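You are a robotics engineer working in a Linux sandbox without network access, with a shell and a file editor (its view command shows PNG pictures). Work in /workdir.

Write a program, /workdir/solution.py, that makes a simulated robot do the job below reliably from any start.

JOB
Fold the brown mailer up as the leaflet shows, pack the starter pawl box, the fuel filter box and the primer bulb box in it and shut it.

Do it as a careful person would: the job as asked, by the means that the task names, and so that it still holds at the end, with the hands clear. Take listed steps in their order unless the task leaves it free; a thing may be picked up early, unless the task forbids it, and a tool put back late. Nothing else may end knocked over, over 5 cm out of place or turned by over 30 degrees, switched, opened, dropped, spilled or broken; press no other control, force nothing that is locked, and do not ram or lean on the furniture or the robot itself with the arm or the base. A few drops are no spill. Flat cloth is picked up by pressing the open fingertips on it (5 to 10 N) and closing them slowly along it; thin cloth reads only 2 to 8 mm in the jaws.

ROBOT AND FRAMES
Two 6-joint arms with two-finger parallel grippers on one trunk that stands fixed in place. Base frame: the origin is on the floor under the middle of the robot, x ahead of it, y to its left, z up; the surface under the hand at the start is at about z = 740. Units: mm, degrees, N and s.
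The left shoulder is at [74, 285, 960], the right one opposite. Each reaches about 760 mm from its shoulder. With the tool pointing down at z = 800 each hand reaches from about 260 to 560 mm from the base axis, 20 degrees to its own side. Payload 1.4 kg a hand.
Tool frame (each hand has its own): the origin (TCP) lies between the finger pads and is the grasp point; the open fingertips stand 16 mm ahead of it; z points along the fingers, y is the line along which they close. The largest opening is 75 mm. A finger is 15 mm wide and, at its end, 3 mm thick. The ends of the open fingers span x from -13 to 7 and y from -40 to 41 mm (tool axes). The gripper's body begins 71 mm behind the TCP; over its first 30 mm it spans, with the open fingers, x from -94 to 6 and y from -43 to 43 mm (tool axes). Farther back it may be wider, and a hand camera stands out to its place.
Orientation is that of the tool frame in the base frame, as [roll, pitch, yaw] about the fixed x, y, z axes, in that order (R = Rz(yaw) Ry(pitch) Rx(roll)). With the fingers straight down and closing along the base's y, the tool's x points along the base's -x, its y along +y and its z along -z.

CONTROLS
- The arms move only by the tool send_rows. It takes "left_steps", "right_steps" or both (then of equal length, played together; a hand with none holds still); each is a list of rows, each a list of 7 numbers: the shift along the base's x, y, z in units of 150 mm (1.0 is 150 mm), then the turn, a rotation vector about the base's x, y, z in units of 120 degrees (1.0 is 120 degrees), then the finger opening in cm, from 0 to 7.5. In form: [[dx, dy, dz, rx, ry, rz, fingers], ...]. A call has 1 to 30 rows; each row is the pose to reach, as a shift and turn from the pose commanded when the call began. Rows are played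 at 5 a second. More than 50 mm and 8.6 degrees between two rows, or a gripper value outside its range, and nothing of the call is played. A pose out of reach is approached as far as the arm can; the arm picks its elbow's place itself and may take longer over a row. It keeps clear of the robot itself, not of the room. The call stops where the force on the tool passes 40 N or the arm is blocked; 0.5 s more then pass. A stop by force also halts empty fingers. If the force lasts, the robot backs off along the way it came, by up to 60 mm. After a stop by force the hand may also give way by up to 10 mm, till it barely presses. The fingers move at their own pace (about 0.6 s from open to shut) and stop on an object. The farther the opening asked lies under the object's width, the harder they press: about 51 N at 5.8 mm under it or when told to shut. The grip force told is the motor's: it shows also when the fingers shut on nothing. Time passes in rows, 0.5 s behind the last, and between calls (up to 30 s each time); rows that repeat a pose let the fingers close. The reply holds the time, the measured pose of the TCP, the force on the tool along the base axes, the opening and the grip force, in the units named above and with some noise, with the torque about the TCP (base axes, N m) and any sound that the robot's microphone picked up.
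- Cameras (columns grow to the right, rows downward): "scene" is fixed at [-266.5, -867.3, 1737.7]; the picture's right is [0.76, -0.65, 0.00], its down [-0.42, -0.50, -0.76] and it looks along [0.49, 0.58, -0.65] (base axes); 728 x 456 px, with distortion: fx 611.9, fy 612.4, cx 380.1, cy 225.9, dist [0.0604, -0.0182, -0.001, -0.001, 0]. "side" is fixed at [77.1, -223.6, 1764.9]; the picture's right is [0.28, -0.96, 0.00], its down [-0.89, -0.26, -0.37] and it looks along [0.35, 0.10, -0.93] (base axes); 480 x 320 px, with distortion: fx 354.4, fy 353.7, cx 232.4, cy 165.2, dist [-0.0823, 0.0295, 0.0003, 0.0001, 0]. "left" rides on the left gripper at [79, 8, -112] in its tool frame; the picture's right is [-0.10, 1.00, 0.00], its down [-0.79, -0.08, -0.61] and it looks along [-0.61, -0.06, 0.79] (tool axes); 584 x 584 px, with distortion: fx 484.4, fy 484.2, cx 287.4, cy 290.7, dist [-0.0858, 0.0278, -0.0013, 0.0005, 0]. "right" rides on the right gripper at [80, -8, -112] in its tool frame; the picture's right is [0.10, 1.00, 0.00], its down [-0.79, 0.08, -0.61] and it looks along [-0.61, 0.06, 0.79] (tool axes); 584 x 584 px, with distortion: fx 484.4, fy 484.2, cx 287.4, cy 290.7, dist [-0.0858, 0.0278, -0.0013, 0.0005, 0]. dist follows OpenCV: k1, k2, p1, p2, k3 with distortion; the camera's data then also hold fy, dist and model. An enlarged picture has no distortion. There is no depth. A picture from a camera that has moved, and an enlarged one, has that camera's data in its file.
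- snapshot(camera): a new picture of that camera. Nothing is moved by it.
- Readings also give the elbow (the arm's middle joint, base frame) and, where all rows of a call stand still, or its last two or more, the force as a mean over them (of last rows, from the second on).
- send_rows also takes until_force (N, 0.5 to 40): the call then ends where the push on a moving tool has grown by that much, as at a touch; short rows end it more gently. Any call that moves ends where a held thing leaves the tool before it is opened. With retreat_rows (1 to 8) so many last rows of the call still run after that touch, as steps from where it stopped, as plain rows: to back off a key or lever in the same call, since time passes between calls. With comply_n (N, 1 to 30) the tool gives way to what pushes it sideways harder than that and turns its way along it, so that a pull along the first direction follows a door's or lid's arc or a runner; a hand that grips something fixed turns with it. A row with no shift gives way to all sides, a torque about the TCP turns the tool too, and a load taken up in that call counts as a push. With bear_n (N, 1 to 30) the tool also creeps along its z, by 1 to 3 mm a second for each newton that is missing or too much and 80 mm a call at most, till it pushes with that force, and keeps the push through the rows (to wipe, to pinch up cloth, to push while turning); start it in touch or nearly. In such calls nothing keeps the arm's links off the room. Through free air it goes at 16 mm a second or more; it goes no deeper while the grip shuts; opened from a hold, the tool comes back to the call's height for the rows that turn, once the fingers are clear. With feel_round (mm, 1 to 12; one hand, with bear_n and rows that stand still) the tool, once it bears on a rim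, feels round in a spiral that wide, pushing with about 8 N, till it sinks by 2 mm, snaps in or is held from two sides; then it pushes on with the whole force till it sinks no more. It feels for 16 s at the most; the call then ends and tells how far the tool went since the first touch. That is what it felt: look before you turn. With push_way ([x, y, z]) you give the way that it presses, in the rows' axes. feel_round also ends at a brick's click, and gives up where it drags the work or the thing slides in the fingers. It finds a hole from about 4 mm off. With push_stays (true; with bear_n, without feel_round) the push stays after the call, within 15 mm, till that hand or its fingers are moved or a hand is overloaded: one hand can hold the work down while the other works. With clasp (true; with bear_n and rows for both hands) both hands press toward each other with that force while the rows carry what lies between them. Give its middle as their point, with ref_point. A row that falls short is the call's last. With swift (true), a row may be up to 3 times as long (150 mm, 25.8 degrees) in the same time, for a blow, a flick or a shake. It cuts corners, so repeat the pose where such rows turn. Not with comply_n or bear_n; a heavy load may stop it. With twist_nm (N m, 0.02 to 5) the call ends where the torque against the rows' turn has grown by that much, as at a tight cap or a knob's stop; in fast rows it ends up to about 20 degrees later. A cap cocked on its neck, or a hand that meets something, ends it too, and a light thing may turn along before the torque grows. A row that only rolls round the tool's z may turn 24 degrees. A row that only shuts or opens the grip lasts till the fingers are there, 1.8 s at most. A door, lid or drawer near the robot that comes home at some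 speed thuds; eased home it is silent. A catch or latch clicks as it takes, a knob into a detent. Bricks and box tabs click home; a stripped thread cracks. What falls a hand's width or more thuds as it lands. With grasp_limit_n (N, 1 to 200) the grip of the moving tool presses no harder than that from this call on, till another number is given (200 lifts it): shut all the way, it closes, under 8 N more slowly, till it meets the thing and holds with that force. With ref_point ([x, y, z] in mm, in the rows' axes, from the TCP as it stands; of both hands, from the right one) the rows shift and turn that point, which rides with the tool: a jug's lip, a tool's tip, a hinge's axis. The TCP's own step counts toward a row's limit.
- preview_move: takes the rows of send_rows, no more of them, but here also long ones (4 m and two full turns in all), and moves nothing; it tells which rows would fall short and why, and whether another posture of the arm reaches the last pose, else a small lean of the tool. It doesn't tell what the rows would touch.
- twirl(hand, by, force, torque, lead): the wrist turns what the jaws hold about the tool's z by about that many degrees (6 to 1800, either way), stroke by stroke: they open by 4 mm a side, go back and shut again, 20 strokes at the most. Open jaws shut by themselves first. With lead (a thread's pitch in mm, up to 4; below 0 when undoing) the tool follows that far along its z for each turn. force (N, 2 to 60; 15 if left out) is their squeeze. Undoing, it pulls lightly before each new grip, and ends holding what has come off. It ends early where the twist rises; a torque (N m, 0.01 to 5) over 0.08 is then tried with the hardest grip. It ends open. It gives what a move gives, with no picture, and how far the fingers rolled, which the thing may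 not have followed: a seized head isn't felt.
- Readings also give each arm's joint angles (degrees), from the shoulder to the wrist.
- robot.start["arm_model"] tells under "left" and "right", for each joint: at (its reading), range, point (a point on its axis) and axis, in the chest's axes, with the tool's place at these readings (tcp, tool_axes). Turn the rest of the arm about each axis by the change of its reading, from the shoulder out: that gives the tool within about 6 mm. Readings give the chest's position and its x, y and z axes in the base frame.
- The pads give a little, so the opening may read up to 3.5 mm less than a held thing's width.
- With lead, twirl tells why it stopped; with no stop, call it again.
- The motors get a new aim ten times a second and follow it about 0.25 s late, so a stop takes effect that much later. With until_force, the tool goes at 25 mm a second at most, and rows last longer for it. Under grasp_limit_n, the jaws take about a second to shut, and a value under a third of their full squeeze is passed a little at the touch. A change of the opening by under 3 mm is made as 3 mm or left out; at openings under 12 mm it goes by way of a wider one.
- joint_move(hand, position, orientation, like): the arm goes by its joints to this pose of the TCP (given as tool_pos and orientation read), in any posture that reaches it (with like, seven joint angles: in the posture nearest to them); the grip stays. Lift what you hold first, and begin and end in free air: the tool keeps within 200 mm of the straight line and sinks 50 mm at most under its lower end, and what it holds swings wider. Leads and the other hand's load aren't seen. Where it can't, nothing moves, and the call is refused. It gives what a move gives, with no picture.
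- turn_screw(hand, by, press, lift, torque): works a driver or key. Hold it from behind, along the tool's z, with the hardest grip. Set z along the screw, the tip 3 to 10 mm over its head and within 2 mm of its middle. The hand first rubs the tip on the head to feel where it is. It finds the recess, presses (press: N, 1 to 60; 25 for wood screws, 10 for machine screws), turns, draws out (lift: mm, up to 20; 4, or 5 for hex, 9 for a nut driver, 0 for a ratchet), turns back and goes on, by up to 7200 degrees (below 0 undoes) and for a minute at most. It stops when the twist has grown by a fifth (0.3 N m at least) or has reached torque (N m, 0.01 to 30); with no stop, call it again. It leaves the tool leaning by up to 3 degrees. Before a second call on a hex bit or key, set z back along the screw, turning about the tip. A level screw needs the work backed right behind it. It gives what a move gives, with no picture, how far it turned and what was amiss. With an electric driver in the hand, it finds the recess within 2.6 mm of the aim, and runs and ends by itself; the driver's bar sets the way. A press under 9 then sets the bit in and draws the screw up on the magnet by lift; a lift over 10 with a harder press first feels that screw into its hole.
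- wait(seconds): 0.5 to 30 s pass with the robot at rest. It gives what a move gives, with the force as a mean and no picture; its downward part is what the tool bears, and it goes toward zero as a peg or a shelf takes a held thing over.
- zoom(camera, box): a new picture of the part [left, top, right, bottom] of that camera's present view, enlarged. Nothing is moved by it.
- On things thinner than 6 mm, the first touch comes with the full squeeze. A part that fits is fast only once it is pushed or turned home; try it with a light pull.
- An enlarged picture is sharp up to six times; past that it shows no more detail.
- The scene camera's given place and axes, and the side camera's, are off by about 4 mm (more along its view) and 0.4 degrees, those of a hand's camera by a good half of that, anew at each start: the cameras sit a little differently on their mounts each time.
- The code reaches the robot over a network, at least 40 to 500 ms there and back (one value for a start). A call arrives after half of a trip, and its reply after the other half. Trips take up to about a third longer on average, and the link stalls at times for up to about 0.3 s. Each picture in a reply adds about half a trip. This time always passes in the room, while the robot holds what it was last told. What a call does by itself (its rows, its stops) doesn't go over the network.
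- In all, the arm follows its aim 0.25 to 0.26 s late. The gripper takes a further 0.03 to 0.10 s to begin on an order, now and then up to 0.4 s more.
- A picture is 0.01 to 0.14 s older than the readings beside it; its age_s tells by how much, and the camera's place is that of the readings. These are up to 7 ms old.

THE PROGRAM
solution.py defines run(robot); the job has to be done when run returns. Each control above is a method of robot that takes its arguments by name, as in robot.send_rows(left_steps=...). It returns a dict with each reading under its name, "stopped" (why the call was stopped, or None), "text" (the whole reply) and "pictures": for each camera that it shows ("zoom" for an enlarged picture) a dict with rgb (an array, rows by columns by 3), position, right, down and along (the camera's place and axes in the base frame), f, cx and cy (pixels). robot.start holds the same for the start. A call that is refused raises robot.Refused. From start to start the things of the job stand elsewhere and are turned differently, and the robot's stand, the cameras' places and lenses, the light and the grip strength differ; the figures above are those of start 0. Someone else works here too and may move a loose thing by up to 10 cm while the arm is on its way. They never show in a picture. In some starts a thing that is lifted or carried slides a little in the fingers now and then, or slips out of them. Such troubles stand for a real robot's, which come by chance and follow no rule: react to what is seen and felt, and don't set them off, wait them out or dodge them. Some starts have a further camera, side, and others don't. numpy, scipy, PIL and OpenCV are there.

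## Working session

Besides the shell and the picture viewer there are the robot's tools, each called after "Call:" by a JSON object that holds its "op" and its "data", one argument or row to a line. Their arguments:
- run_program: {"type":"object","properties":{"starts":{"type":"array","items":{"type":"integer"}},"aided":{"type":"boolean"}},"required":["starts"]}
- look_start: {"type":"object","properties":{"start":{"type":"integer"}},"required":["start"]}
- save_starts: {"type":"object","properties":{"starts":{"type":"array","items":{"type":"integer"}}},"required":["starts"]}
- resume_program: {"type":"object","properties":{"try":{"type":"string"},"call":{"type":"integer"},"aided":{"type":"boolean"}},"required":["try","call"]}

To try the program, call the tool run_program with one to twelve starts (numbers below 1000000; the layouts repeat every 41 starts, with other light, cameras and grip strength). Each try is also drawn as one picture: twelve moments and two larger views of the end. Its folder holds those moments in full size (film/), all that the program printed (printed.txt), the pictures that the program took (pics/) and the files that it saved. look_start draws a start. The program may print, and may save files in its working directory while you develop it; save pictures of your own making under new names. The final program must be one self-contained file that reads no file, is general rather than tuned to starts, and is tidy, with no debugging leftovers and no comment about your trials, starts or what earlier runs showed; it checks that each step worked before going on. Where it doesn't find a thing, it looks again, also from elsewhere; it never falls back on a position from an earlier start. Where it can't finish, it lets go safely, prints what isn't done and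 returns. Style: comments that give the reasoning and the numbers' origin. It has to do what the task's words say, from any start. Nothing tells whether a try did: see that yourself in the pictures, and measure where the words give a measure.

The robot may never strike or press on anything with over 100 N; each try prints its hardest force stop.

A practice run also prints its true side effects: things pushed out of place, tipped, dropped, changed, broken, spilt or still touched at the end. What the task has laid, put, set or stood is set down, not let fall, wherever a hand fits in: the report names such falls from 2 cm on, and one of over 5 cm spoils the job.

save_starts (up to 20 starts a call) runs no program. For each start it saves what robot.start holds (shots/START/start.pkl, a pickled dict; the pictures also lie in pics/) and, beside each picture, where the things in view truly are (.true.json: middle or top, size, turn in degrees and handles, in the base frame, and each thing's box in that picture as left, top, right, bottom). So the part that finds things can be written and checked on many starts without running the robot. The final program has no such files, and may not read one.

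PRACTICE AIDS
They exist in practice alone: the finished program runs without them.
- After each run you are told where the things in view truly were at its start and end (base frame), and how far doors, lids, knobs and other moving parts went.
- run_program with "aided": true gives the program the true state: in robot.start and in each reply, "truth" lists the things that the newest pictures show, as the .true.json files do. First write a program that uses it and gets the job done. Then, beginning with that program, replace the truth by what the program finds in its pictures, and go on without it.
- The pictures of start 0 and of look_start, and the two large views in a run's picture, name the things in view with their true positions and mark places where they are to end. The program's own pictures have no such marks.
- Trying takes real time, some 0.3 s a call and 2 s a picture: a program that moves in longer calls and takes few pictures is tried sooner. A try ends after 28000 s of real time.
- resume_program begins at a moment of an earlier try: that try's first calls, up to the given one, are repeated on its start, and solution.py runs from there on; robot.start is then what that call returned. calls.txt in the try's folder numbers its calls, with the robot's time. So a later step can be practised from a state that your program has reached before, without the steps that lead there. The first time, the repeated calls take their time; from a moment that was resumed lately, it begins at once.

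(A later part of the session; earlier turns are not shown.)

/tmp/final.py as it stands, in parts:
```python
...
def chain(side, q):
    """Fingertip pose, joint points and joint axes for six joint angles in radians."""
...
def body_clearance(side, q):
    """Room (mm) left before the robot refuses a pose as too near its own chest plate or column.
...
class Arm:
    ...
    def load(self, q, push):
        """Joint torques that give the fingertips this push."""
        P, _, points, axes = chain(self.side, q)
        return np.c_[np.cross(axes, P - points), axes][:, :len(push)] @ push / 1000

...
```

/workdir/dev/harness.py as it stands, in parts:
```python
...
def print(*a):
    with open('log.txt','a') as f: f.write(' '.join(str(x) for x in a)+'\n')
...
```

```bash
cd /workdir && ls && ls bak dev && cp bak/solution_v2.py solution.py && wc -l src/*.py && cat src/a_geo.py
```

```text
__pycache__
bak
dev
pics
runs
shots
solution.py
src
start0
bak:
solution_v1.py
solution_v2.py
src_080
src_082
src_1316
src_1440
src_1520
src_1730
src_1745
src_1915
src_2005

dev:
apex.py
bodyfit.py
cal.pkl
cal1.py
cal2.py
cal3.py
cal4.py
clear.py
common.py
dry.py
e_roll.py
e_scoop.py
evalfit.py
extreme.py
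final.py
geo.py
harness.py
kin.py
kp.py
kp2.py
l2.sh
lag.py
lay.py
lg.sh
lib0.py
load.py
mk.sh
mont.py
moves.py
nud.py
obs.py
plot.py
rect.png
scan.py
show.sh
vis.py
xrange.py
   214 src/a_geo.py
   258 src/b_rig.py
   101 src/c_card.py
   258 src/d_cam.py
   218 src/e_box.py
   272 src/f_job.py
   102 src/fa_plan.py
   350 src/g_fold.py
   132 src/h_lid.py
   266 src/i_pack.py
   156 src/k_run.py
  2327 total
"""Fold the brown mailer as its leaflet shows, pack the three parts boxes in it and shut it.

The leaflet's steps: front and back walls up, the four ears in, each side wall up and rolled over its ears until its tabs
click, the parts in, the lid's wings and tuck bent, the lid shut.

The arms are soft and their readings are degrees off, so the program first calibrates them on the flat blank, whose outline
is a known pattern. From then on it works in true coordinates, and makes forces by aiming the springy joints beyond where
the fingers are to be. Every step begins and ends with a look through the hand cameras, to which a model of the creased
card is fitted. A step that did not work is begun again from what is then seen.

Units are mm, degrees, N and s. Places on the card follow from its measured outline. Forces and moments on creases are those
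at which this card bends, and each crease is bent past its goal by as much as it springs back.
"""
import re
from functools import partial

import cv2
import numpy as np
from scipy.optimize import least_squares
from scipy.spatial import cKDTree
from scipy.spatial.transform import Rotation

BENCH = 740.0
UP = np.array([0.0, 0.0, 1.0])
BACKWARD = np.array([-1.0, 0.0, 0.0])
HANDS = ("left", "right")
TAGS = {"left": "L", "right": "R"}


class Trouble(Exception):
    """A step did not work and could not be put right."""


# ---------------------------------------------------------------- geometry

def unit(v):
    v = np.asarray(v, float)
    return v / np.linalg.norm(v)


def turn(axis, degrees):
    return cv2.Rodrigues(unit(axis) * np.radians(degrees))[0]


def rotvec(R):
    return Rotation.from_matrix(R).as_rotvec()


def sind(a):
    return np.sin(np.radians(a))


def cosd(a):
    return np.cos(np.radians(a))


def wrap(a, period=360.0):
    return (a + period / 2) % period - period / 2


def cross(a, b):
    return np.array([a[1] * b[2] - a[2] * b[1], a[2] * b[0] - a[0] * b[2], a[0] * b[1] - a[1] * b[0]])


def heading(degrees):
    return np.array([cosd(degrees), sind(degrees), 0])


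def partner(name):
    return "left" if name == "right" else "right"


def tool_axes(z, x):
    """Tool orientation with the fingers along z and its x as near to the given one as can be."""
    z = unit(z)
    x = unit(np.asarray(x, float) - np.dot(x, z) * z)
    return np.stack([x, cross(z, x), z], 1)


# ---------------------------------------------------------------- one arm

# Link lengths from robot.start["arm_model"]. Poses are those of the fingertips' middle, 16 mm ahead of the TCP.
SHOULDER_OUT, UPPER_ARM, FOREARM, FOREARM_DROP, WRIST, TIP_ALONG, TIP_ASIDE = 20, 264, 245, 60, 74, 182.3, 44
TIP_AHEAD = 16.0


def mount_point(side):
    return np.array([60.0, 300.0 * side, 960.0])


def chain(side, q):
    """Fingertip pose, joint points and joint axes for six joint angles in radians."""
    out = np.array([np.cos(q[0]), np.sin(q[0]), 0])
    across = np.array([-out[1], out[0], 0])

    def ray(a):
        return np.sin(a) * out + np.cos(a) * UP

    base = mount_point(side)
    shoulder = base + SHOULDER_OUT * out
    elbow = shoulder + UPPER_ARM * ray(q[1])
    knuckle = elbow + FOREARM * ray(q[1] + q[2]) + FOREARM_DROP * ray(q[1] + q[2] - np.pi / 2)
    link = ray(q[1] + q[2] + q[3])
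    wrist = knuckle + WRIST * link
    z = np.cos(q[4]) * link + np.sin(q[4]) * across
    x0 = cross(across, link)
    x = np.cos(q[5]) * x0 + np.sin(q[5]) * cross(z, x0)
    return (wrist + TIP_ASIDE * x + TIP_ALONG * z, np.stack([x, cross(z, x), z], 1),
            np.array([base, shoulder, elbow, knuckle, wrist, wrist]),
            np.array([UP, across, across, across, -x0, z]))


def inverse(side, P, R):
    """Joint angles (elbow up) for a fingertip pose, or None when it is too far away."""
    w = P - TIP_ASIDE * R[:, 0] - TIP_ALONG * R[:, 2] - mount_point(side)
    swing = np.arctan2(w[1], w[0])
    out = np.array([np.cos(swing), np.sin(swing), 0])
    across = np.array([-out[1], out[0], 0])
    z = R[:, 2]
    pitch = np.arctan2(-z @ out, -z[2])
    link = -np.sin(pitch) * out - np.cos(pitch) * UP
    knuckle = w - WRIST * link
    r, h = knuckle @ out - SHOULDER_OUT, knuckle[2]
    span, fore = np.hypot(r, h), np.hypot(FOREARM, FOREARM_DROP)
    if not 60 < span < UPPER_ARM + fore:
        return None
    lift = np.arctan2(r, h) - np.arccos((UPPER_ARM ** 2 + span ** 2 - fore ** 2) / (2 * UPPER_ARM * span))
    bend = np.arccos((span ** 2 - UPPER_ARM ** 2 - fore ** 2) / (2 * UPPER_ARM * fore)) + np.arctan2(FOREARM_DROP, FOREARM)
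    x0 = cross(across, link)
    return np.array([swing, lift, bend, pitch - lift - bend + np.pi, np.arcsin(np.clip(z @ across, -1, 1)),
                     np.arctan2(cross(x0, R[:, 0]) @ z, x0 @ R[:, 0])])


# Joint ranges from the arm model; the swing is kept to the front and the elbow off its straight end.
LOW = np.radians([-110, -60, 22, -88, -88, -118])
HIGH = np.radians([110, 115, 172, 88, 88, 118])


def margin(q):
    """Degrees left to the nearest joint limit (negative beyond it)."""
    return -90.0 if q is None else float(np.degrees(np.minimum(q - LOW, HIGH - q).min()))


def body_clearance(side, q):
    """Room (mm) left before the robot refuses a pose as too near its own chest plate or column.

    The balls round the hand, wrist and elbow and the two boxes were fitted to preview_move's answers; they hold to about 7 mm.
    """
    P, R, points, _ = chain(side, q)
    half = np.array([[-12, 45, -72, 59], [0, 37, -13, 47], [-89, 80, -87, 22]])
    balls = np.vstack([half, half * [1, -1, 1, 1], [90, 10 * side, -139, 48]])
    centres, radii = np.vstack([P + balls[:, :3] @ R.T, points[[4, 3, 2]]]), np.r_[balls[:, 3], 69, 82, 68]
    return min((np.linalg.norm(np.maximum(np.maximum(low - centres, centres - high), 0), axis=1) - radii).min()
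               for low, high in np.array([[[-200, -416, 814], [130, 416, 840]], [[-200, -40, 0], [5, 40, 2000]]]))


# Balls (x, y, z, radius in the fingertips' frame) that cover a finger and the rest of the hand, measured in pictures.
FINGER_BALLS = np.array([(0, 2, -5, 6), (-8, 4, -22, 13), (-9, 9, -42, 16), (-34, 9, -50, 14), (-8, 13, -66, 16),
                         (-45, 13, -68, 16), (-80, 13, -73, 17)], float)
HAND_BALLS = np.array([(x, y, -87, 18) for x in (-9, -44, -79) for y in (-27, 27)] + [
    (-44, 0, -125, 31), (-44, 0, -160, 31), (-82, 0, -110, 19), (20, 2, -135, 7), (50, 5, -135, 7), (86, 8, -137, 19)], float)


def arm_balls(side, q, opening):
    """Centres and radii of balls that cover the hand, the wrist with its motor and the forearm."""
    P, R, points, axes = chain(side, q)
    finger = FINGER_BALLS + [0, opening / 2, 0, 0]
    balls = np.vstack([finger, finger * [1, -1, 1, 1], HAND_BALLS * [1, side, 1, 1]])
    wrist = points[4] + np.outer([0, 38, 74], axes[4])
    forearm = np.linspace(points[3], points[2], 6)
    return np.vstack([P + balls[:, :3] @ R.T, wrist, forearm]), np.r_[balls[:, 3], 36, 35, 35, 50, [42] * 5]


def weight_torques(side, q):
    """Rough joint torques (N m) from the links' own weight, which bends the arm a little."""
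    P, R, points, axes = chain(side, q)
    masses = ((1.2, (points[1] + points[2]) / 2, 1), (1.0, (points[2] + points[3]) / 2, 2),
              (0.4, points[4], 3), (0.9, P + R @ [-35, 0, -116], 5))
    torques = np.zeros(6)
    for mass, at, last in masses:
        arm = at - points[:last + 1]
        torques[:last + 1] += 9.81e-3 * mass * (arm[:, 0] * axes[:last + 1, 1] - arm[:, 1] * axes[:last + 1, 0])
    return torques


class ArmModel:
    """Maps the joint readings of one arm to where its fingertips and camera truly are.

    The numbers are: six joint zero errors, a shift and a tilt of the whole arm, six joint flexibilities (degrees
    per N m), and a shift and a turn of the camera on its mount. Their means and spreads were measured by fitting
    this model to hand-camera pictures of the flat blank.
    """

    MEAN = np.array([0, 0, 0, 0, 0, 0, 0, 0, -2, 0, -1.25, 0, .06, .10, .55, .8, .7, 0, 0, 0, 0, 0, 0])
    SPREAD = np.array([1, .7, .7, 3, 3, 4, 8, 6, 4, .3, .3, .001, .03, .04, .15, .25, .4, 2, 2, 1.5, .2, .2, .2])
    PLAY = np.radians([.12, .02, 0, .02, .03, .05])  # gear play: the link trails its motor by this much

    def __init__(self, side, numbers=None):
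        self.side = side
        x = self.numbers = self.MEAN.copy() if numbers is None else numbers
        self.zero, self.shift, self.flex = np.radians(x[:6]), x[6:9], np.radians(x[11:17])
        self.tilt = Rotation.from_rotvec(np.radians([x[9], x[10], 0])).as_matrix()
        self.camera_shift, self.camera_turn = x[17:20], Rotation.from_rotvec(np.radians(x[20:23])).as_matrix()

    def pose(self, q, way=0, torques=None):
        torques = weight_torques(self.side, q) if torques is None else torques
        P, R = chain(self.side, q + self.zero + self.flex * torques - self.PLAY * way)[:2]
        base = mount_point(self.side)
        return base + self.tilt @ (P - base) + self.shift, self.tilt @ R

    def joints(self, P, R):
        base = mount_point(self.side)
        q = inverse(self.side, base + self.tilt.T @ (P - self.shift - base), self.tilt.T @ R)
        return None if q is None else q - self.zero - self.flex * weight_torques(self.side, q - self.zero)
```

```bash
cd /workdir && cat src/b_rig.py && cat dev/bodyfit.py
```

```text
# ---------------------------------------------------------------- moving the arms

# The joints act as springs (N m per radian) behind some friction (the angle by which each trails its aim).
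STIFFNESS = np.array([80.0, 80, 80, 10, 10, 10])
FRICTION = np.radians([.23, .7, .45, .45, .45, .33])
MOST_LAG = 92.0  # the robot takes an arm for blocked when it trails its aim by some 105 mm
OPEN = 75.0


class Step:
    """A point on a hand's way: fingertip place, tool axes, opening, and the force to exert there."""

    def __init__(self, P=None, R=None, opening=None, push=(0, 0, 0), finger=0, moment=(0, 0, 0)):
        self.P = None if P is None else np.asarray(P, float)
        self.push = np.r_[push, moment] if len(push) == 3 else push
        self.R, self.opening, self.finger = R, opening, finger

    def after(self, last):
        """This step in full: what it leaves out stays as in the last, and a place given for one finger becomes the middle's."""
        R = last.R if self.R is None else self.R
        opening = last.opening if self.opening is None else self.opening
        return Step(last.P if self.P is None else self.P - self.finger * opening / 2 * R[:, 1], R, opening, self.push)


class Arm:
    def __init__(self, name):
        self.name, self.side = name, 1 if name == "left" else -1
        self.model = ArmModel(self.side)
        self.q = self.goal = self.aim = None  # joint angles: as read, as wanted, as commanded
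        self.way, self.moved = np.zeros(6), np.zeros(6)
        self.step = None
        self.opening = self.gap = OPEN
        self.adrift = False  # after a stop, the aim is known only roughly
        self.holding = None

    def read(self, reply):
        R = Rotation.from_euler("xyz", reply[self.name + "_orientation"], degrees=True).as_matrix()
        self.read_pose = np.array(reply[self.name + "_tool_pos"]) + TIP_AHEAD * R[:, 2], R
        q = inverse(self.side, *self.read_pose)
        if q is None:
            a = np.array(reply[self.name + "_joint angles"])
            q = np.radians([-self.side * a[0], a[1], a[3], a[4], self.side * (a[5] - 90), -self.side * a[6]])
        if self.q is not None:
            self.moved = np.where(abs(q - self.q) > np.radians(.1), np.sign(q - self.q), self.moved)
        self.q, self.gap = q, reply[self.name + "_opening"]
        self.force = np.array(reply[self.name + "_ft_force"])

    def pose(self):
        return self.model.pose(self.q, self.moved, weight_torques(self.side, self.q) - self.strain())

    def balls(self, q, opening):
        """The balls that cover the arm, where they truly are at these joint readings."""
        centres, radii = arm_balls(self.side, q + self.model.zero, opening)
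        return centres + self.model.pose(q)[0] - chain(self.side, q + self.model.zero)[0], radii

    def strain(self):
        """Joint torques beyond friction: what the arm presses with."""
        if self.aim is None:
            return np.zeros(6)
        lag = self.aim - self.q
        return STIFFNESS * (lag - np.clip(lag, -FRICTION, FRICTION))

    def push(self):
        """The force at the fingertips that best explains the strain."""
        P, _, points, axes = chain(self.side, self.q)
        scatter = STIFFNESS * FRICTION
        return np.linalg.lstsq(np.cross(axes, P - points) / 1000 / scatter[:, None], self.strain() / scatter, rcond=None)[0]

    def load(self, q, push):
        """Joint torques that give the fingertips this push."""
        P, _, points, axes = chain(self.side, q)
        return np.c_[np.cross(axes, P - points), axes][:, :len(push)] @ push / 1000

    def give(self, way):
        """How many mm the fingertips yield for each newton along this way."""
        torques = self.load(self.q, way)
        return 1000 * torques @ (torques * (1 / STIFFNESS + self.model.flex))

    def command(self, q, push):
        """The aim that brings the joints to q: ahead of it by their friction and by the spring the push needs."""
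        change = q - self.goal
        moving = abs(change) > np.radians(.08)
        self.way = np.where(moving, np.sign(change), self.way)
        self.goal = np.where(moving, q, self.goal)
        give = self.load(q, push) * (1 / STIFFNESS + self.model.flex)
        give *= MOST_LAG / max(MOST_LAG, np.linalg.norm(chain(self.side, q + give)[0] - chain(self.side, q)[0]))
        aim = q + self.way * (FRICTION + ArmModel.PLAY) + give
        short = 4 - body_clearance(self.side, aim)
        if 0 < short < 40:
            P, R = chain(self.side, aim)[:2]
            aim = inverse(self.side, P - short * BACKWARD, R)
        return np.clip(aim, LOW + np.radians(.7), HIGH - np.radians(.7))


class Rig:
    """Both arms, moved in true coordinates."""

    def __init__(self, robot):
        self.robot = robot
        self.arms = {name: Arm(name) for name in HANDS}
        self.heard = []
        self.take(robot.start)

    def take(self, reply):
        self.reply = reply
        for arm in self.arms.values():
            arm.read(reply)
        self.heard += [line for line in reply["text"].split("\n") if line.startswith("heard")]

    def wait(self, seconds):
        self.take(self.robot.wait(seconds=seconds))

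    def jump(self, name, P, R):
        """Go by the joints through free air; this also tells exactly what the arm's aim is."""
        arm = self.arms[name]
        q = arm.model.joints(np.asarray(P, float), R)
        tip, axes = chain(arm.side, q)[:2]
        a = np.degrees(q)
        self.take(self.robot.joint_move(
            hand=name, position=(tip - TIP_AHEAD * axes[:, 2]).tolist(),
            orientation=Rotation.from_matrix(axes).as_euler("xyz", degrees=True).tolist(),
            like=[-arm.side * a[0], a[1], 0, a[2], a[3], 90 + arm.side * a[4], -arm.side * a[5]]))
        arm.goal, arm.aim, arm.way, arm.adrift = q, q, np.zeros(6), False
        arm.step = Step(np.asarray(P, float), R, arm.opening)

    def move(self, speed=20.0, pause=0, by_joints=False, **ways):
        """Lead the hands through their steps together, at about `speed` mm a row. Tells whether all was played."""
        options = {k: ways.pop(k) for k in list(ways) if k not in HANDS}
        ways = {name: way if isinstance(way, list) else [way] for name, way in ways.items()}
        rows, last = {name: [] for name in ways}, {name: self.arms[name].step for name in ways}
        for k in range(max(len(way) for way in ways.values())):
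            legs = {name: (last[name], way[min(k, len(way) - 1)].after(last[name])) for name, way in ways.items()}
            count = max(self.length(name, *leg, speed, by_joints) for name, leg in legs.items())
            for name, (a, b) in legs.items():
                for f in np.arange(1, count + 1) / count:
                    if by_joints:
                        q = (1 - f) * self.solve(name, a.P, a.R) + f * self.solve(name, b.P, b.R)
                    else:
                        q = self.solve(name, a.P + f * (b.P - a.P), Rotation.from_rotvec(f * rotvec(b.R @ a.R.T)).as_matrix() @ a.R)
                    rows[name].append((q, a.push + f * (b.push - a.push), b.opening))
                last[name] = b
        for name, planned in rows.items():
            arm = self.arms[name]
            aims = [(arm.command(q, push), opening) for q, push, opening in planned]
            rows[name], arm.step = aims + aims[-1:] * pause, last[name]
        return self.play(rows, **options)

    def lead(self, name, steps, most=20.0, **options):
        """Follow steps under a load that is only roughly known: each is aimed beyond by what the last ones fell short."""
        beyond = np.zeros(3)
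        for step in steps:
            self.move(**{name: Step(step.P + beyond, step.R, step.opening, step.push, step.finger)}, **options)
            self.note(f'lead {beyond}', name)
            beyond = beyond - .7 * (self.miss(name) + beyond)
            beyond *= most / max(most, np.linalg.norm(beyond))

    def length(self, name, a, b, speed, by_joints):
        far = np.linalg.norm(b.P - a.P) + 2.5 * np.linalg.norm(b.push[:3] - a.push[:3])
        angle = np.linalg.norm(rotvec(b.R @ a.R.T))
        if by_joints:
            angle = abs(self.solve(name, a.P, a.R) - self.solve(name, b.P, b.R)).max()
        return int(max(1, np.ceil(far / speed), np.ceil(np.degrees(angle) / min(7, speed / 3))))

    def solve(self, name, P, R):
        """Joint angles for a pose. Just beyond the arm's range the fingertips still go to P, and the hand leans a little."""
        arm = self.arms[name]
        q = arm.model.joints(P, R)
        if margin(q) >= 1:
            return q

        def errors(q):
            at, axes = arm.model.pose(q)
            return np.r_[at - P, np.degrees(rotvec(axes @ R.T)) / 5]

        bounds = LOW + np.radians(1), HIGH - np.radians(1)
        fit = least_squares(errors, np.clip(arm.q if q is None else q, *bounds), bounds=bounds, ftol=1e-4)
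        if np.linalg.norm(fit.fun) > 3:
            raise Trouble(f"the {name} hand cannot reach {np.round(P)}")
        return fit.x

    def play(self, rows, **options):
        """Send joint aims as rows, split so that none exceeds the 50 mm and 8.6 degrees allowed."""
        def tcp(name, q):
            P, R = chain(self.arms[name].side, q)[:2]
            return P - TIP_AHEAD * R[:, 2], R

        fine = {name: [] for name in rows}
        before = {name: self.arms[name].aim for name in rows}
        for k in range(len(next(iter(rows.values())))):
            ends = [(tcp(name, before[name]), tcp(name, rows[name][k][0])) for name in rows]
            count = int(max(max(np.linalg.norm(b[0] - a[0]) / 44, np.linalg.norm(rotvec(b[1] @ a[1].T)) / .13) for a, b in ends)) + 1
            for name in rows:
                q, opening = rows[name][k]
                fine[name] += [(before[name] + (q - before[name]) * i / count, opening) for i in range(1, count + 1)]
                before[name] = q
        for first in range(0, len(next(iter(fine.values()))), 30):
            steps, played = {}, {}
            for name, part in fine.items():
                arm, part = self.arms[name], part[first:first + 30]
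                P0, R0 = tcp(name, arm.aim)
                poses = [(*tcp(name, q), opening) for q, opening in part]
                steps[name + "_steps"] = [[*((P - P0) / 150).tolist(), *(np.degrees(rotvec(R @ R0.T)) / 120).tolist(), float(opening) / 10]
                                          for P, R, opening in poses]
                played[name] = [(arm.aim, arm.opening)] + part
            try:
                self.take(self.robot.send_rows(**steps, **options))
            except self.robot.Refused as refusal:
                self.break_off({name: aims[0] for name, aims in played.items()})
                raise Trouble(f"a move was refused: {refusal}")
            if stopped := self.reply["stopped"]:  # the robot now aims both arms where they stand
                self.break_off({name: (arm.q, arm.opening) for name, arm in self.arms.items()})
                if "left the tool" in stopped:
                    return False
                raise Trouble(f"a move was stopped: {stopped}")
            if short := re.search(r"(\w+) hand out of reach.*?row (\d+).*?short by ([\d.]+) mm", self.reply["text"]):
                name, row, missing = short[1], int(short[2]), float(short[3])  # the call ended part of the way through this row
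                (a, _), (b, opening) = played[name][row - 1:row + 1]
                share = missing / max(missing, 1, np.linalg.norm(tcp(name, b)[0] - tcp(name, a)[0]))
                self.break_off({hand: aims[row] for hand, aims in played.items()} | {name: (b + share * (a - b), opening)})
                raise Trouble("a move fell short")
            for name, aims in played.items():
                self.arms[name].aim, self.arms[name].opening = aims[-1]
        return True

    def break_off(self, aims):
        """A move did not run to its end. Go on from these aims and openings, which are right only roughly."""
        for name, (aim, opening) in aims.items():
            arm = self.arms[name]
            arm.goal, arm.aim, arm.opening, arm.way, arm.adrift = arm.q, aim, opening, np.zeros(6), True
            arm.step = Step(*arm.pose(), opening)

    def miss(self, name):
        """How far the fingertips are from where they were sent."""
        arm = self.arms[name]
        return arm.pose()[0] - arm.step.P

    def settle(self, *names, within=1.5, tries=4):
        """In free air: nudge the joints until the fingertips are where they were sent.

        Friction scatters, so a nudge starts out too weak and grows only for a joint that has not got there.
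        """
        effort = {name: np.zeros(6) for name in names}
        for _ in range(tries):
            rows = {}
            for name in names:
                arm = self.arms[name]
                if np.linalg.norm(self.miss(name)) < within:
                    continue
                arm.goal = self.solve(name, arm.step.P, arm.step.R)
                error = arm.goal + ArmModel.PLAY * arm.moved - arm.q
                way = np.sign(error) * (abs(error) > np.radians([.1, .1, .1, .15, .15, .3]))
                arm.way = effort[name] = way * np.where(way * effort[name] > 0, abs(effort[name]) + .3, .75)
                rows[name] = [(np.where(way == 0, arm.q, arm.goal + arm.way * (FRICTION + ArmModel.PLAY)), arm.opening)]
            if not rows:
                return
            self.play(rows)
import sys,pickle,re; sys.path.insert(0,'/tmp'); from final import *
np.set_printoptions(precision=0,suppress=True,linewidth=200)
D=[]; other=0
for f in ('029_start2','094_start28'):
  for H,R,y,z,xs,t in pickle.load(open(f'/workdir/runs/{f}/keep.pkl','rb')):
    s=1 if H=='left' else -1
    m=re.search(r'\(row (\d+): ([^;]*)',t)
    if m and 'body' not in m[2]: other+=1; k=int(m[1])-1; D.append((s,[inverse(s,np.array([x,y,z]),R) for x in xs[:k]],None,m[2])); continue
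    k=int(m[1])-1 if m else len(xs)
    D.append((s,[inverse(s,np.array([x,y,z]),R) for x in xs[:k]],inverse(s,np.array([xs[k],y,z]),R) if m else None,''))
if __name__=='__main__':
  print(len(D),other,{d[3] for d in D})
  c=np.array([body_clearance(s,b) for s,ok,b,_ in D if b is not None]); print(len(c),np.percentile(c,[0,10,50,75,90,100]))
  n=0
  for s,ok,b,_ in D:
    if b is not None and body_clearance(s,b)>12:
        P,R,p,a=chain(s,b); n+=1
        if n<22: print(s,len(ok),round(body_clearance(s,b)),np.degrees(b),'elb',p[2]*[1,s,1],'kn',p[3]*[1,s,1],'wr',p[4]*[1,s,1],'cam',(P+R@[90,10*s,-139])*[1,s,1])
  print(n)
```

```bash
cd /workdir && cat src/f_job.py && cat src/k_run.py
```

```text
# ---------------------------------------------------------------- the job

POKE = 4.0  # the opening for pushing: nearly shut, but with no squeeze that could nip the card
TOUCH = 5.0  # from the middle of the fingertips to the middle plane of a panel that they push


def leaning(way, degrees, camera):
    """Tool axes for a hand that leans from its fingertips toward `way`, with its camera on the side `camera`."""
    return tool_axes(-cosd(degrees) * UP - sind(degrees) * unit(way), x=camera)


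class Crease:
    """A panel's crease. Places are given by how far out from it they are and how far above the parent's outer face."""

    def __init__(self, mailer, panel, aside=0.0):
        parent, point, outward, _ = PANELS[panel]
        R, shift = mailer.frames()[parent]
        self.out, self.up, self.along = R @ [*outward, 0], R[:, 2], R @ [abs(outward[1]), abs(outward[0]), 0]
        self.origin = shift + R @ [*point, 0] + aside * self.along

    def leaning(self, degrees):
        """Tool axes for a hand that leans outward, square to the crease, with its camera toward the robot."""
        return leaning(self.out, degrees, self.along * np.sign(self.along @ BACKWARD))

    def at(self, out, up):
        return self.origin + self.way(out, up)

    def way(self, out, up):
        return out * self.out + up * self.up

    def polar(self, radius, angle, behind=0.0):
        """A point on the panel when bent by `angle`, or `behind` its middle plane on the outer side."""
        return self.at(0, MID) + self.turned(radius, behind, angle)

    def turned(self, radial, behind, angle):
        return self.way(radial * cosd(angle) + behind * sind(angle), radial * sind(angle) - behind * cosd(angle))

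    def angle_at(self, P, behind=0.0):
        """How far the panel is bent when it touches P."""
        d = P - self.at(0, MID)
        out, up = d @ self.out, d @ self.up
        return wrap(np.degrees(np.arctan2(up, out) + np.arcsin(behind / max(np.hypot(out, up), 10))) - 90) + 90


def sighting(side, camera, target, over=28, way=None):
    """The step that puts a hand's camera at one point and has it see another, `over` degrees off the fingers' line.

    The fingertips show at 32 degrees, so less than that is seen whole. The camera stands on the side `way` of the hand.
    """
    sight = unit(np.subtract(target, camera))
    R = tool_axes(sight, x=-UP if way is None else way) @ turn([0, 1, 0], over)
    return Step(camera - R @ [80, 8 * side, -128], R, OPEN)


class Job:
    def __init__(self, robot):
        self.rig = Rig(robot)
        self.mailer = self.bench = None
        self.samples, self.views, self.boxes, self.flaps = [], [], {}, ()
        self.station = self.stage = Mailer(398, 0, -90)
        self.random = np.random.default_rng(0)

    def rest(self, name):
        """Where a hand waits: high on its own side, its camera on the place where the mailer is finished."""
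        side = self.rig.arms[name].side
        return sighting(side, self.station.at(-330 * side, -50, 370), self.station.at(0, 15, 45), 25)

    def park(self, *names):
        for name in names:
            arm, rest = self.rig.arms[name], self.rest(name)
            if np.linalg.norm(arm.step.P - rest.P) > 8:
                self.travel(name, rest, pause=1)
            if arm.adrift:
                self.rig.jump(name, rest.P + 5 * UP, rest.R)

    def off_things(self, points):
        """Distance from the things on the bench that are not part of the job. The tallest, the leaflet, leans away."""
        return Chart.read(self.bench.free, points) + .25 * (points[:, 2] - BENCH)

    def room(self, name, opening):
        """A function that tells how much room (mm) the arm has at given joint angles."""
        arm, other = self.rig.arms[name], self.rig.arms[partner(name)]
        things = cKDTree(np.vstack([self.mailer.points()] + [box.points() for box in self.boxes.values()]))
        others, sizes = map(np.concatenate, zip(*(arm_balls(other.side, q, other.gap) for q in (other.q, other.aim))))

        def room(q):
            centres, radii = arm.balls(q, opening)
            if arm.holding:
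                centres, radii = np.vstack([centres, arm.model.pose(q)[0] + 22 * UP]), np.r_[radii, 45]
            apart = np.linalg.norm(centres[:, None] - others, axis=2) - sizes - 15
            free = np.min([things.query(centres)[0], centres[:, 2] - BENCH, apart.min(1), self.off_things(centres)], 0)
            return min((free - radii).min(), body_clearance(arm.side, q) + 5)
        return room

    def travel(self, name, step, pause=0):
        """Go through free air to `step`, by the shortest of a few routes that keeps clear of everything known."""
        arm = self.rig.arms[name]
        ends = arm.step, step.after(arm.step)
        room = self.room(name, max(end.opening for end in ends))
        first, last = (self.rig.solve(name, end.P, end.R) for end in ends)

        def detours(end):
            steps = [Step(end.P + shift, end.R, end.opening) for up in (0, 45, 100, 170)
                     for shift in ([0, 0, up], [-60, 0, up], [0, 90 * arm.side, up], [-90, 120 * arm.side, up])]
            return [(s, q) for s in steps for q in [arm.model.joints(s.P, s.R)] if margin(q) > 0]

        def least(a, b, enough=20.0):
            """The least room on a leg; near the route's ends no more is asked than they have themselves."""
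            count = int(np.degrees(abs(b - a).max()) / 4) + 2
            return min(min(room(q), enough) - min(enough, *(r + 1.5 * np.degrees(abs(q - end).max()) for r, end in tight))
                       for q in np.linspace(a, b, count))

        tight = [(room(q), q) for q in (first, last)]
        starts, goals = ([(s, q, least(q, end)) for s, q in detours(e)] for e, end in zip(ends, (first, last)))
        routes = sorted(((a, b) for a in starts for b in goals),
                        key=lambda r: np.abs(np.diff([first, r[0][1], r[1][1], last], axis=0)).max(1).sum()
                        + 1e-4 * np.linalg.norm([r[0][0].P - ends[0].P, r[1][0].P - ends[1].P]))
        best = -np.inf, [ends[1]]
        for a, b in routes:
            score = min(a[2], b[2])
            if score > best[0]:
                score = min(score, least(a[1], b[1]))
                best = max(best, (score, [s for s, end in zip((a[0], b[0]), ends) if any(s.P != end.P)] + [ends[1]]), key=lambda r: r[0])
            if best[0] > -2:
                break
        self.log('travel', name, best[0], len(best[1]), [r for r, q in tight])
        return self.rig.move(**{name: best[1]}, by_joints=True, speed=40, pause=pause)

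    def hand_view(self, name):
        arm, other = self.rig.arms[name], self.rig.arms[partner(name)]
        view = View(self.rig.robot.snapshot(camera=name)["pictures"][name])
        view.hide_own_fingers(*arm.read_pose, arm.gap)
        view.stance = Stance(arm, view)
        self.place_camera(view)
        view.hide_balls(*arm_balls(other.side, other.q, other.gap))
        return view

    def place_camera(self, view):
        view.C, view.R = view.stance.camera(self.rig.arms[view.stance.name].model)

    def overview(self, rings):
        """Pictures of the bench from high above, each arm swinging round its shoulder."""
        views = []
        for outward, radius, height, pitch in rings:
            steps = {}
            for name, arm in self.rig.arms.items():
                out = heading(outward * arm.side)
                P = mount_point(arm.side) * [1, 1, 0] + radius * out + (BENCH + height) * UP
                steps[name] = Step(P, leaning(-out, pitch, -out), OPEN)
                if arm.step is None:
                    self.rig.jump(name, steps[name].P + 5 * UP, steps[name].R)
            self.rig.move(**steps, by_joints=True, speed=40, pause=2)
            views += [self.hand_view(name) for name in HANDS]
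        return views

    def learn_from(self, views):
        """Keep those pictures of the flat blank whose outline fits, as samples for the calibration."""
        for view in views:
            fit = camera_over_blank(view, self.mailer)
            if fit is None and (view.kind == CARD).mean() > .04:
                place, _ = fit_shape([self.card_evidence(view)], lambda x: Mailer(*x), self.mailer.place(), [40, 40, 6], (32, 16, 8))
                fit = camera_over_blank(view, Mailer(*place))
            if fit is not None:
                self.samples.append(Sample(view, fit))

    def card_evidence(self, view):
        """Brown counts as card only in front of the bare bench: the wall and the leaflet's pictures are brown too."""
        card = view.kind == CARD
        if self.bench is not None:
            pixels = np.mgrid[4:card.shape[0]:8, 4:card.shape[1]:8][::-1].transpose(1, 2, 0)
            behind = view.on_level(pixels.reshape(-1, 2), BENCH).reshape(*pixels.shape[:2], 3)
            bare = (Chart.read(self.bench.inland, behind) > 10) & (Chart.read(self.bench.free, behind) > 5)
            card &= cv2.resize(bare.astype(np.uint8), card.shape[::-1]) > 0
        return Evidence(view, card, view.kind == TEAL)

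    def look_round(self):
        views = self.overview([(60, 220, 240, 0), (45, 290, 330, 22), (-12, 290, 330, 22), (10, 220, 240, 0), (-35, 220, 240, 0)])
        self.rig.move(**{name: self.rest(name) for name in HANDS}, by_joints=True, speed=40, pause=2)
        return views + [self.hand_view(name) for name in HANDS]

    def take_stock(self):
        """Find the blank, the boxes and the free bench, and calibrate the arms on the blank."""
        views = self.look_round()
        scene = View(self.rig.robot.snapshot(camera="scene")["pictures"]["scene"])
        blank = find_blank([scene]) or find_blank(views + [scene])
        if blank is None:
            raise Trouble("the flat mailer was not found")
        self.mailer, self.samples = blank, []
        self.learn_from(views)
        for last in (False, True):
            self.fit_arms(6 if last else 1)
            for view in views:
                self.place_camera(view)
            self.boxes = {key: box for key in PARTS for box in [find_box(views, key)] if box}
            self.bench = Bench(views, [scene], [self.mailer, *self.boxes.values()])
            if not last:
                self.survey()
        for key in PARTS.keys() - self.boxes.keys():
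            self.seek_box(key)

    def fit_arms(self, least):
        """Calibrate, leaving out pictures whose outline was matched falsely; true ones miss by 1 to 3 spreads."""
        for _ in range(3):
            if min(sum(s.stance.name == name for s in self.samples) for name in HANDS) < least:
                break
            self.mailer, misfit = calibrate(self.rig.arms, self.samples, self.mailer, (10, 10, 2))
            self.log('calibrated', self.mailer.place(), len(misfit), misfit.max())
            if misfit.max() < 6:
                return
            self.samples = [s for s, e in zip(self.samples, misfit) if e < max(6, misfit.max() / 5)]
        raise Trouble("the arms could not be calibrated on the blank")

    def survey_poses(self, name, count):
        """Hand poses that look at the flat blank and differ as much as can be in their joint angles."""
        arm, m, room = self.rig.arms[name], self.mailer, self.room(name, OPEN)
        border = np.array([m.at(u, v) for u, v in BORDER[::20]])
        random, found = self.random, []
        for _ in range(4000):
            P = m.at(random.uniform(-200, 200), random.uniform(-150, 230), random.uniform(55, 150))
            facing = heading(random.uniform(-120, 120) - 30 * arm.side)
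            R = tool_axes([random.uniform(-.2, 1), -arm.side * random.uniform(-.3, 1.3), -1], x=-facing)
            camera, sight = P + R @ [80, 0, -128], R @ [-.61, 0, .79]
            body = P + np.array([[-94, 43, -87], [-94, -43, -87], [105, 0, -128], [-44, 0, -200]]) @ R.T
            abroad = np.linalg.norm((body - m.at(0, 0))[:, :2], axis=1).max()
            if sight[2] > -.7 or body[:, 0].min() < 200 or body[:, 2].min() < BENCH + 80 or abroad > 300:
                continue
            seen = (border - camera) @ np.stack([R @ [-.79, 0, -.61], R[:, 1], sight], 1)
            seen = seen[:, :2] / seen[:, 2:]
            seen = seen[(seen[:, 0] > -.55) & (seen[:, 0] < -.08) & (abs(seen[:, 1]) < .55)]
            q = arm.model.joints(P, R)
            if len(seen) >= 22 and seen.std(0).min() > .09 and margin(q) > 5 and (P[1] - m.y) * arm.side > -80 and room(q) > 25:
                found.append((q, Step(P, R, OPEN)))
            if len(found) == 80:
                break
        joints = np.array([q for q, _ in found]) / np.radians([20, 20, 25, 30, 25, 70])
        chosen = [int(np.linalg.norm(joints - joints.mean(0), axis=1).argmin())]
        while len(chosen) < min(count, len(found)):
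            chosen.append(int(np.linalg.norm(joints[:, None] - joints[chosen], axis=2).min(1).argmax()))
        return [found[i][1] for i in sorted(chosen, key=lambda i: joints[i, 5])]

    def survey(self):
        """Look at the flat blank from many hand poses, to learn from it where the hands truly are."""
        for name in HANDS:
            for step in self.survey_poses(name, 7):
                self.travel(name, step, pause=1)
                self.learn_from([self.hand_view(name)])
            self.park(name)

    def ease(self, name, poses):
        """How easily an arm takes these poses: the least of its joints' margins (degrees) and of its room from the body (mm)."""
        arm, least = self.rig.arms[name], 90.0
        for P, R in poses:
            q = arm.model.joints(P, R)
            if margin(q) <= 0:
                return margin(q)
            least = min(least, margin(q), body_clearance(arm.side, q) - 5)
        return least

    def observe(self, *flaps, hands=HANDS):
        """Look at the mailer with the parked hands, and fit its place and the angles of the named flaps."""
        self.views = [self.hand_view(name) for name in hands]
        self.mailer = fit_mailer([self.card_evidence(view) for view in self.views], self.mailer, flaps)
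        return self.mailer.angles

    def confirm(self, name):
        """Before a hand touches the mailer, the parked one checks that nobody has moved it meanwhile. Gives what it saw."""
        seen = fit_mailer([self.card_evidence(self.hand_view(partner(name)))], self.mailer, ())
        if np.linalg.norm(seen.place() - self.mailer.place()) > 20:
            raise Trouble("the mailer has been moved")
        return seen

    # ------------------------------------------------------------ the leaflet's steps, each begun from what is seen

    def expect(self, flap, least, most=180):
        if not least <= self.mailer.angles[flap] <= most:
            raise Trouble(f"the {flap} flap stands at {self.mailer.angles[flap]:.0f} degrees")

    def look(self):
        self.park(*HANDS)
        return self.observe(*self.flaps)

    def prepare(self):
        self.take_stock()
        self.plan()

    def stand_walls(self):
        self.flaps = "front", "back", "lid"
        if self.mailer.angles["front"] < 20:
            self.lay_across()
        elif self.wall_ease(self.mailer) < 4:
            self.carry(self.route(self.mailer, self.stage)[0])
            self.look()
        for wall, action in (("front", self.raise_front), ("back", self.raise_back)):
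            if self.mailer.angles[wall] < 50:
                action()
                self.look()
                self.expect(wall, 50)
        self.squeeze_walls()
        self.look()
        self.expect("front", 68)
        self.expect("back", 68)

    def bring_round(self):
        for _ in range(5):
            off = self.station.place() - self.mailer.place()
            if abs(off[0]) < 13 and abs(off[1]) < 18 and abs(wrap(off[2])) < 4:
                return
            self.carry(self.route(self.mailer, self.station)[0])
            self.look()
        raise Trouble("the mailer could not be turned to the robot")

    def fold_ears(self, name):
        ears = {wall: wall + "ear" + TAGS[name] for wall in ("back", "front")}
        self.flaps = "front", "back", "lid", *ears.values()
        self.bring_round()
        self.hold_wall(partner(name))
        for wall, ear in ears.items():
            if self.mailer.angles[ear] < 60:
                self.fold_ear(name, wall)
        self.park(name)
        self.let_go(partner(name), 40)
        self.look()
        for ear in ears.values():
            self.expect(ear, 50)

    def fold_side(self, name):
        other, (outer, top, inner) = partner(name), (part + TAGS[name] for part in ("outer", "top", "inner"))
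        self.flaps = "front", "back", "lid", outer, top, inner
        self.bring_round()
        self.hold_wall(other)
        if self.mailer.angles[outer] < 80:
            self.rig.heard.clear()
        self.stand_back(name)
        self.roll_side(name)
        self.lock_side(name)
        self.park(name)
        self.let_go(other, 40)
        self.look()
        self.expect(outer, 80)
        if not self.clicked():
            raise Trouble("the tabs have not clicked")
        self.mailer.angles.update({outer: 90, top: 90, inner: 90})

    def fill(self, key):
        self.flaps = "back", "lid"
        self.pack(key)

    def bend_wing(self, name):
        wing = "wing" + TAGS[name]
        self.flaps = "lid", wing
        self.bring_round()
        self.hold_wall(partner(name))
        self.fold_wing(name)
        self.park(name)
        self.let_go(partner(name), 40)
        self.look()
        self.expect(wing, 75)

    def shut(self):
        self.flaps = "back", "lid", "tuck"
        if self.mailer.angles["lid"] > 70:
            self.travel("left", self.lid_pressing("left", 55))
            self.press_lid("left")
        else:
            self.bring_round()
            self.hold_wall("right", True)
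            if self.mailer.angles["tuck"] < 35:
                self.fold_tuck("left")
            self.catch_tuck("left")
            self.let_go("right", 30)
            self.park("right")
            self.close_lid("left")
        self.look()
        self.expect("lid", 70)

    def withdraw(self, name):
        """Let go of the card and draw the hand back along its fingers, or upward where it cannot go that way."""
        arm = self.rig.arms[name]
        P, R = arm.pose()
        ways = [P - far * R[:, 2] + rise * UP for rise in (0, 40) for far in (70, 40)] + [P + 50 * UP]
        out = max(ways, key=lambda way: min(self.ease(name, [(way, R)]), 3))
        self.rig.move(**{name: [Step(P, R), Step(opening=min(OPEN, arm.gap + 22 * (arm.gap > .8))), Step(), Step(), Step(out)]})

    def recover(self):
        """After a mishap: put a held box back, get both hands clear, the higher one first, and see how things stand."""
        if self.bench is None:
            return
        for name, arm in sorted(self.rig.arms.items(), key=lambda item: -item[1].pose()[0][2]):
            if arm.holding and self.still_holds(name):
                self.rig.move(**{name: Step(arm.step.P * [1, 1, 0] + (BENCH + 115) * UP)})
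                self.set_down(name, *arm.holding[1:])
            elif np.linalg.norm(arm.step.P - self.rest(name).P) > 30:
                self.withdraw(name)
        self.look()

    def stages(self):
        return [("finding the mailer and the boxes", self.prepare),
                ("raising the front and back walls", self.stand_walls),
                *((f"folding in the {name} ears", partial(self.fold_ears, name)) for name in HANDS),
                *((f"folding the {name} side wall", partial(self.fold_side, name)) for name in HANDS[::-1]),
                *((f"packing the {key}", partial(self.fill, key)) for key in PARTS),
                *((f"bending the lid's {name} wing", partial(self.bend_wing, name)) for name in HANDS[::-1]),
                ("shutting the lid", self.shut)]

    def attempt(self, what, stage, tries=4):
        """Do a stage; after a mishap, get clear and begin it again. A refused call or a failed fit is a mishap like any other."""
        for k in range(tries):
            try:
                if k:
                    self.recover()
                stage()
                return True
            except Exception as trouble:
                print(f"While {what}: {trouble}.")
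        return False


def run(robot):
    job = Job(robot)
    stages = job.stages()
    for k, (what, stage) in enumerate(stages):
        if not job.attempt(what, stage):
            job.attempt("letting go", job.recover, 2)
            print("Not done:", "; ".join(what for what, _ in stages[k:]))
            return
    print("The mailer is folded, packed and shut.")
```

```bash
cd /workdir && python3 dev/final.py /tmp/final.py; cat > dev/selffit.py <<'EOF'
import sys,pickle,re; sys.path.insert(0,'/tmp'); sys.path.insert(0,'/workdir/dev'); from final import *
np.set_printoptions(precision=0,suppress=True,linewidth=200)
K=pickle.load(open('/workdir/runs/100_start31/keep.pkl','rb'))
print(len(K), {k[3] for k in K})
for s,qs,k,why,op in K:
    if k is not None and 'body' in why:
        q=qs[k] if k<len(qs) else None
        c=body_clearance(s,q)
        if c>12:
            P,R,p,a=chain(s,q); m=np.array([1,s,1])
            print(s,k,op,round(c),np.degrees(q),'tip',P*m,'cam',(P+R@[90,10*s,-139])*m,'wr',p[4]*m,'elb',p[2]*m)
EOF
python3 dev/selffit.py; cat /tmp/e.py
```

```text
undefined top self
/tmp/final.py 2274 lines; longest 140 over 150: 0
undefined top self
/workdir/solution.py 2274 lines; longest 140 over 150: 0
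def experiment(robot,j,g,m):
    ROBOT[0]=robot; rng=np.random.default_rng(5); out=[]
    for name in HANDS:
        s=j.rest(name); g.jump(name,s.P,s.R)
    def tcp(side,q):
        P,R=chain(side,q)[:2]; return P-TIP_AHEAD*R[:,2],R
    for name in HANDS:
        a=g.arms[name]; P0,R0=tcp(a.side,a.aim); n=0
        def ask(qs):
            rows=[[*((P-P0)/150).tolist(),*(np.degrees(rotvec(R@R0.T))/120).tolist(),7.5 if n%2 else 0.] for P,R in (tcp(a.side,q) for q in qs)]
            try: t=robot._r.preview_move(**{name+'_steps':rows})['text']
            except robot.Refused as e: return -1,str(e)
            k=re.search(r'\(row (\d+): ([^;]*)',t)
            return (int(k[1])-1,k[2]) if k else (None,'')
        while n<450:
            P=np.array([rng.uniform(130,380),a.side*rng.uniform(-20,520),rng.uniform(750,1150)])
            R=tool_axes([rng.uniform(-1,1),rng.uniform(-1.5,1.5),-1],x=heading(rng.uniform(60,300)))
            q=inverse(a.side,P,R)
            if margin(q)<2: continue
            f=np.linspace(0,1,31)[1:]; qs=a.aim+f[:,None]*(q-a.aim)
            if min(body_clearance(a.side,x) for x in qs)<0 and rng.random()<.85: continue
            n+=1; k,why=ask(qs)
            if k is not None and k>0:
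                qs2=np.vstack([qs[:k][np.unique(np.linspace(0,k-1,min(k,20)).round().astype(int))],np.linspace(qs[k-1],qs[k],9)[1:]]); k2,why2=ask(qs2)
                if k2 is not None and k2>0: qs,k,why=qs2,k2,why2
            out.append((a.side,qs,k,why,n%2))
    pickle.dump(out,open('keep.pkl','wb'))Traceback (most recent call last):
  File "/workdir/dev/selffit.py", line 2, in <module>
    np.set_printoptions(precision=0,suppress=True,linewidth=200)
    ^^
NameError: name 'np' is not defined. Did you mean: 'n'?
```

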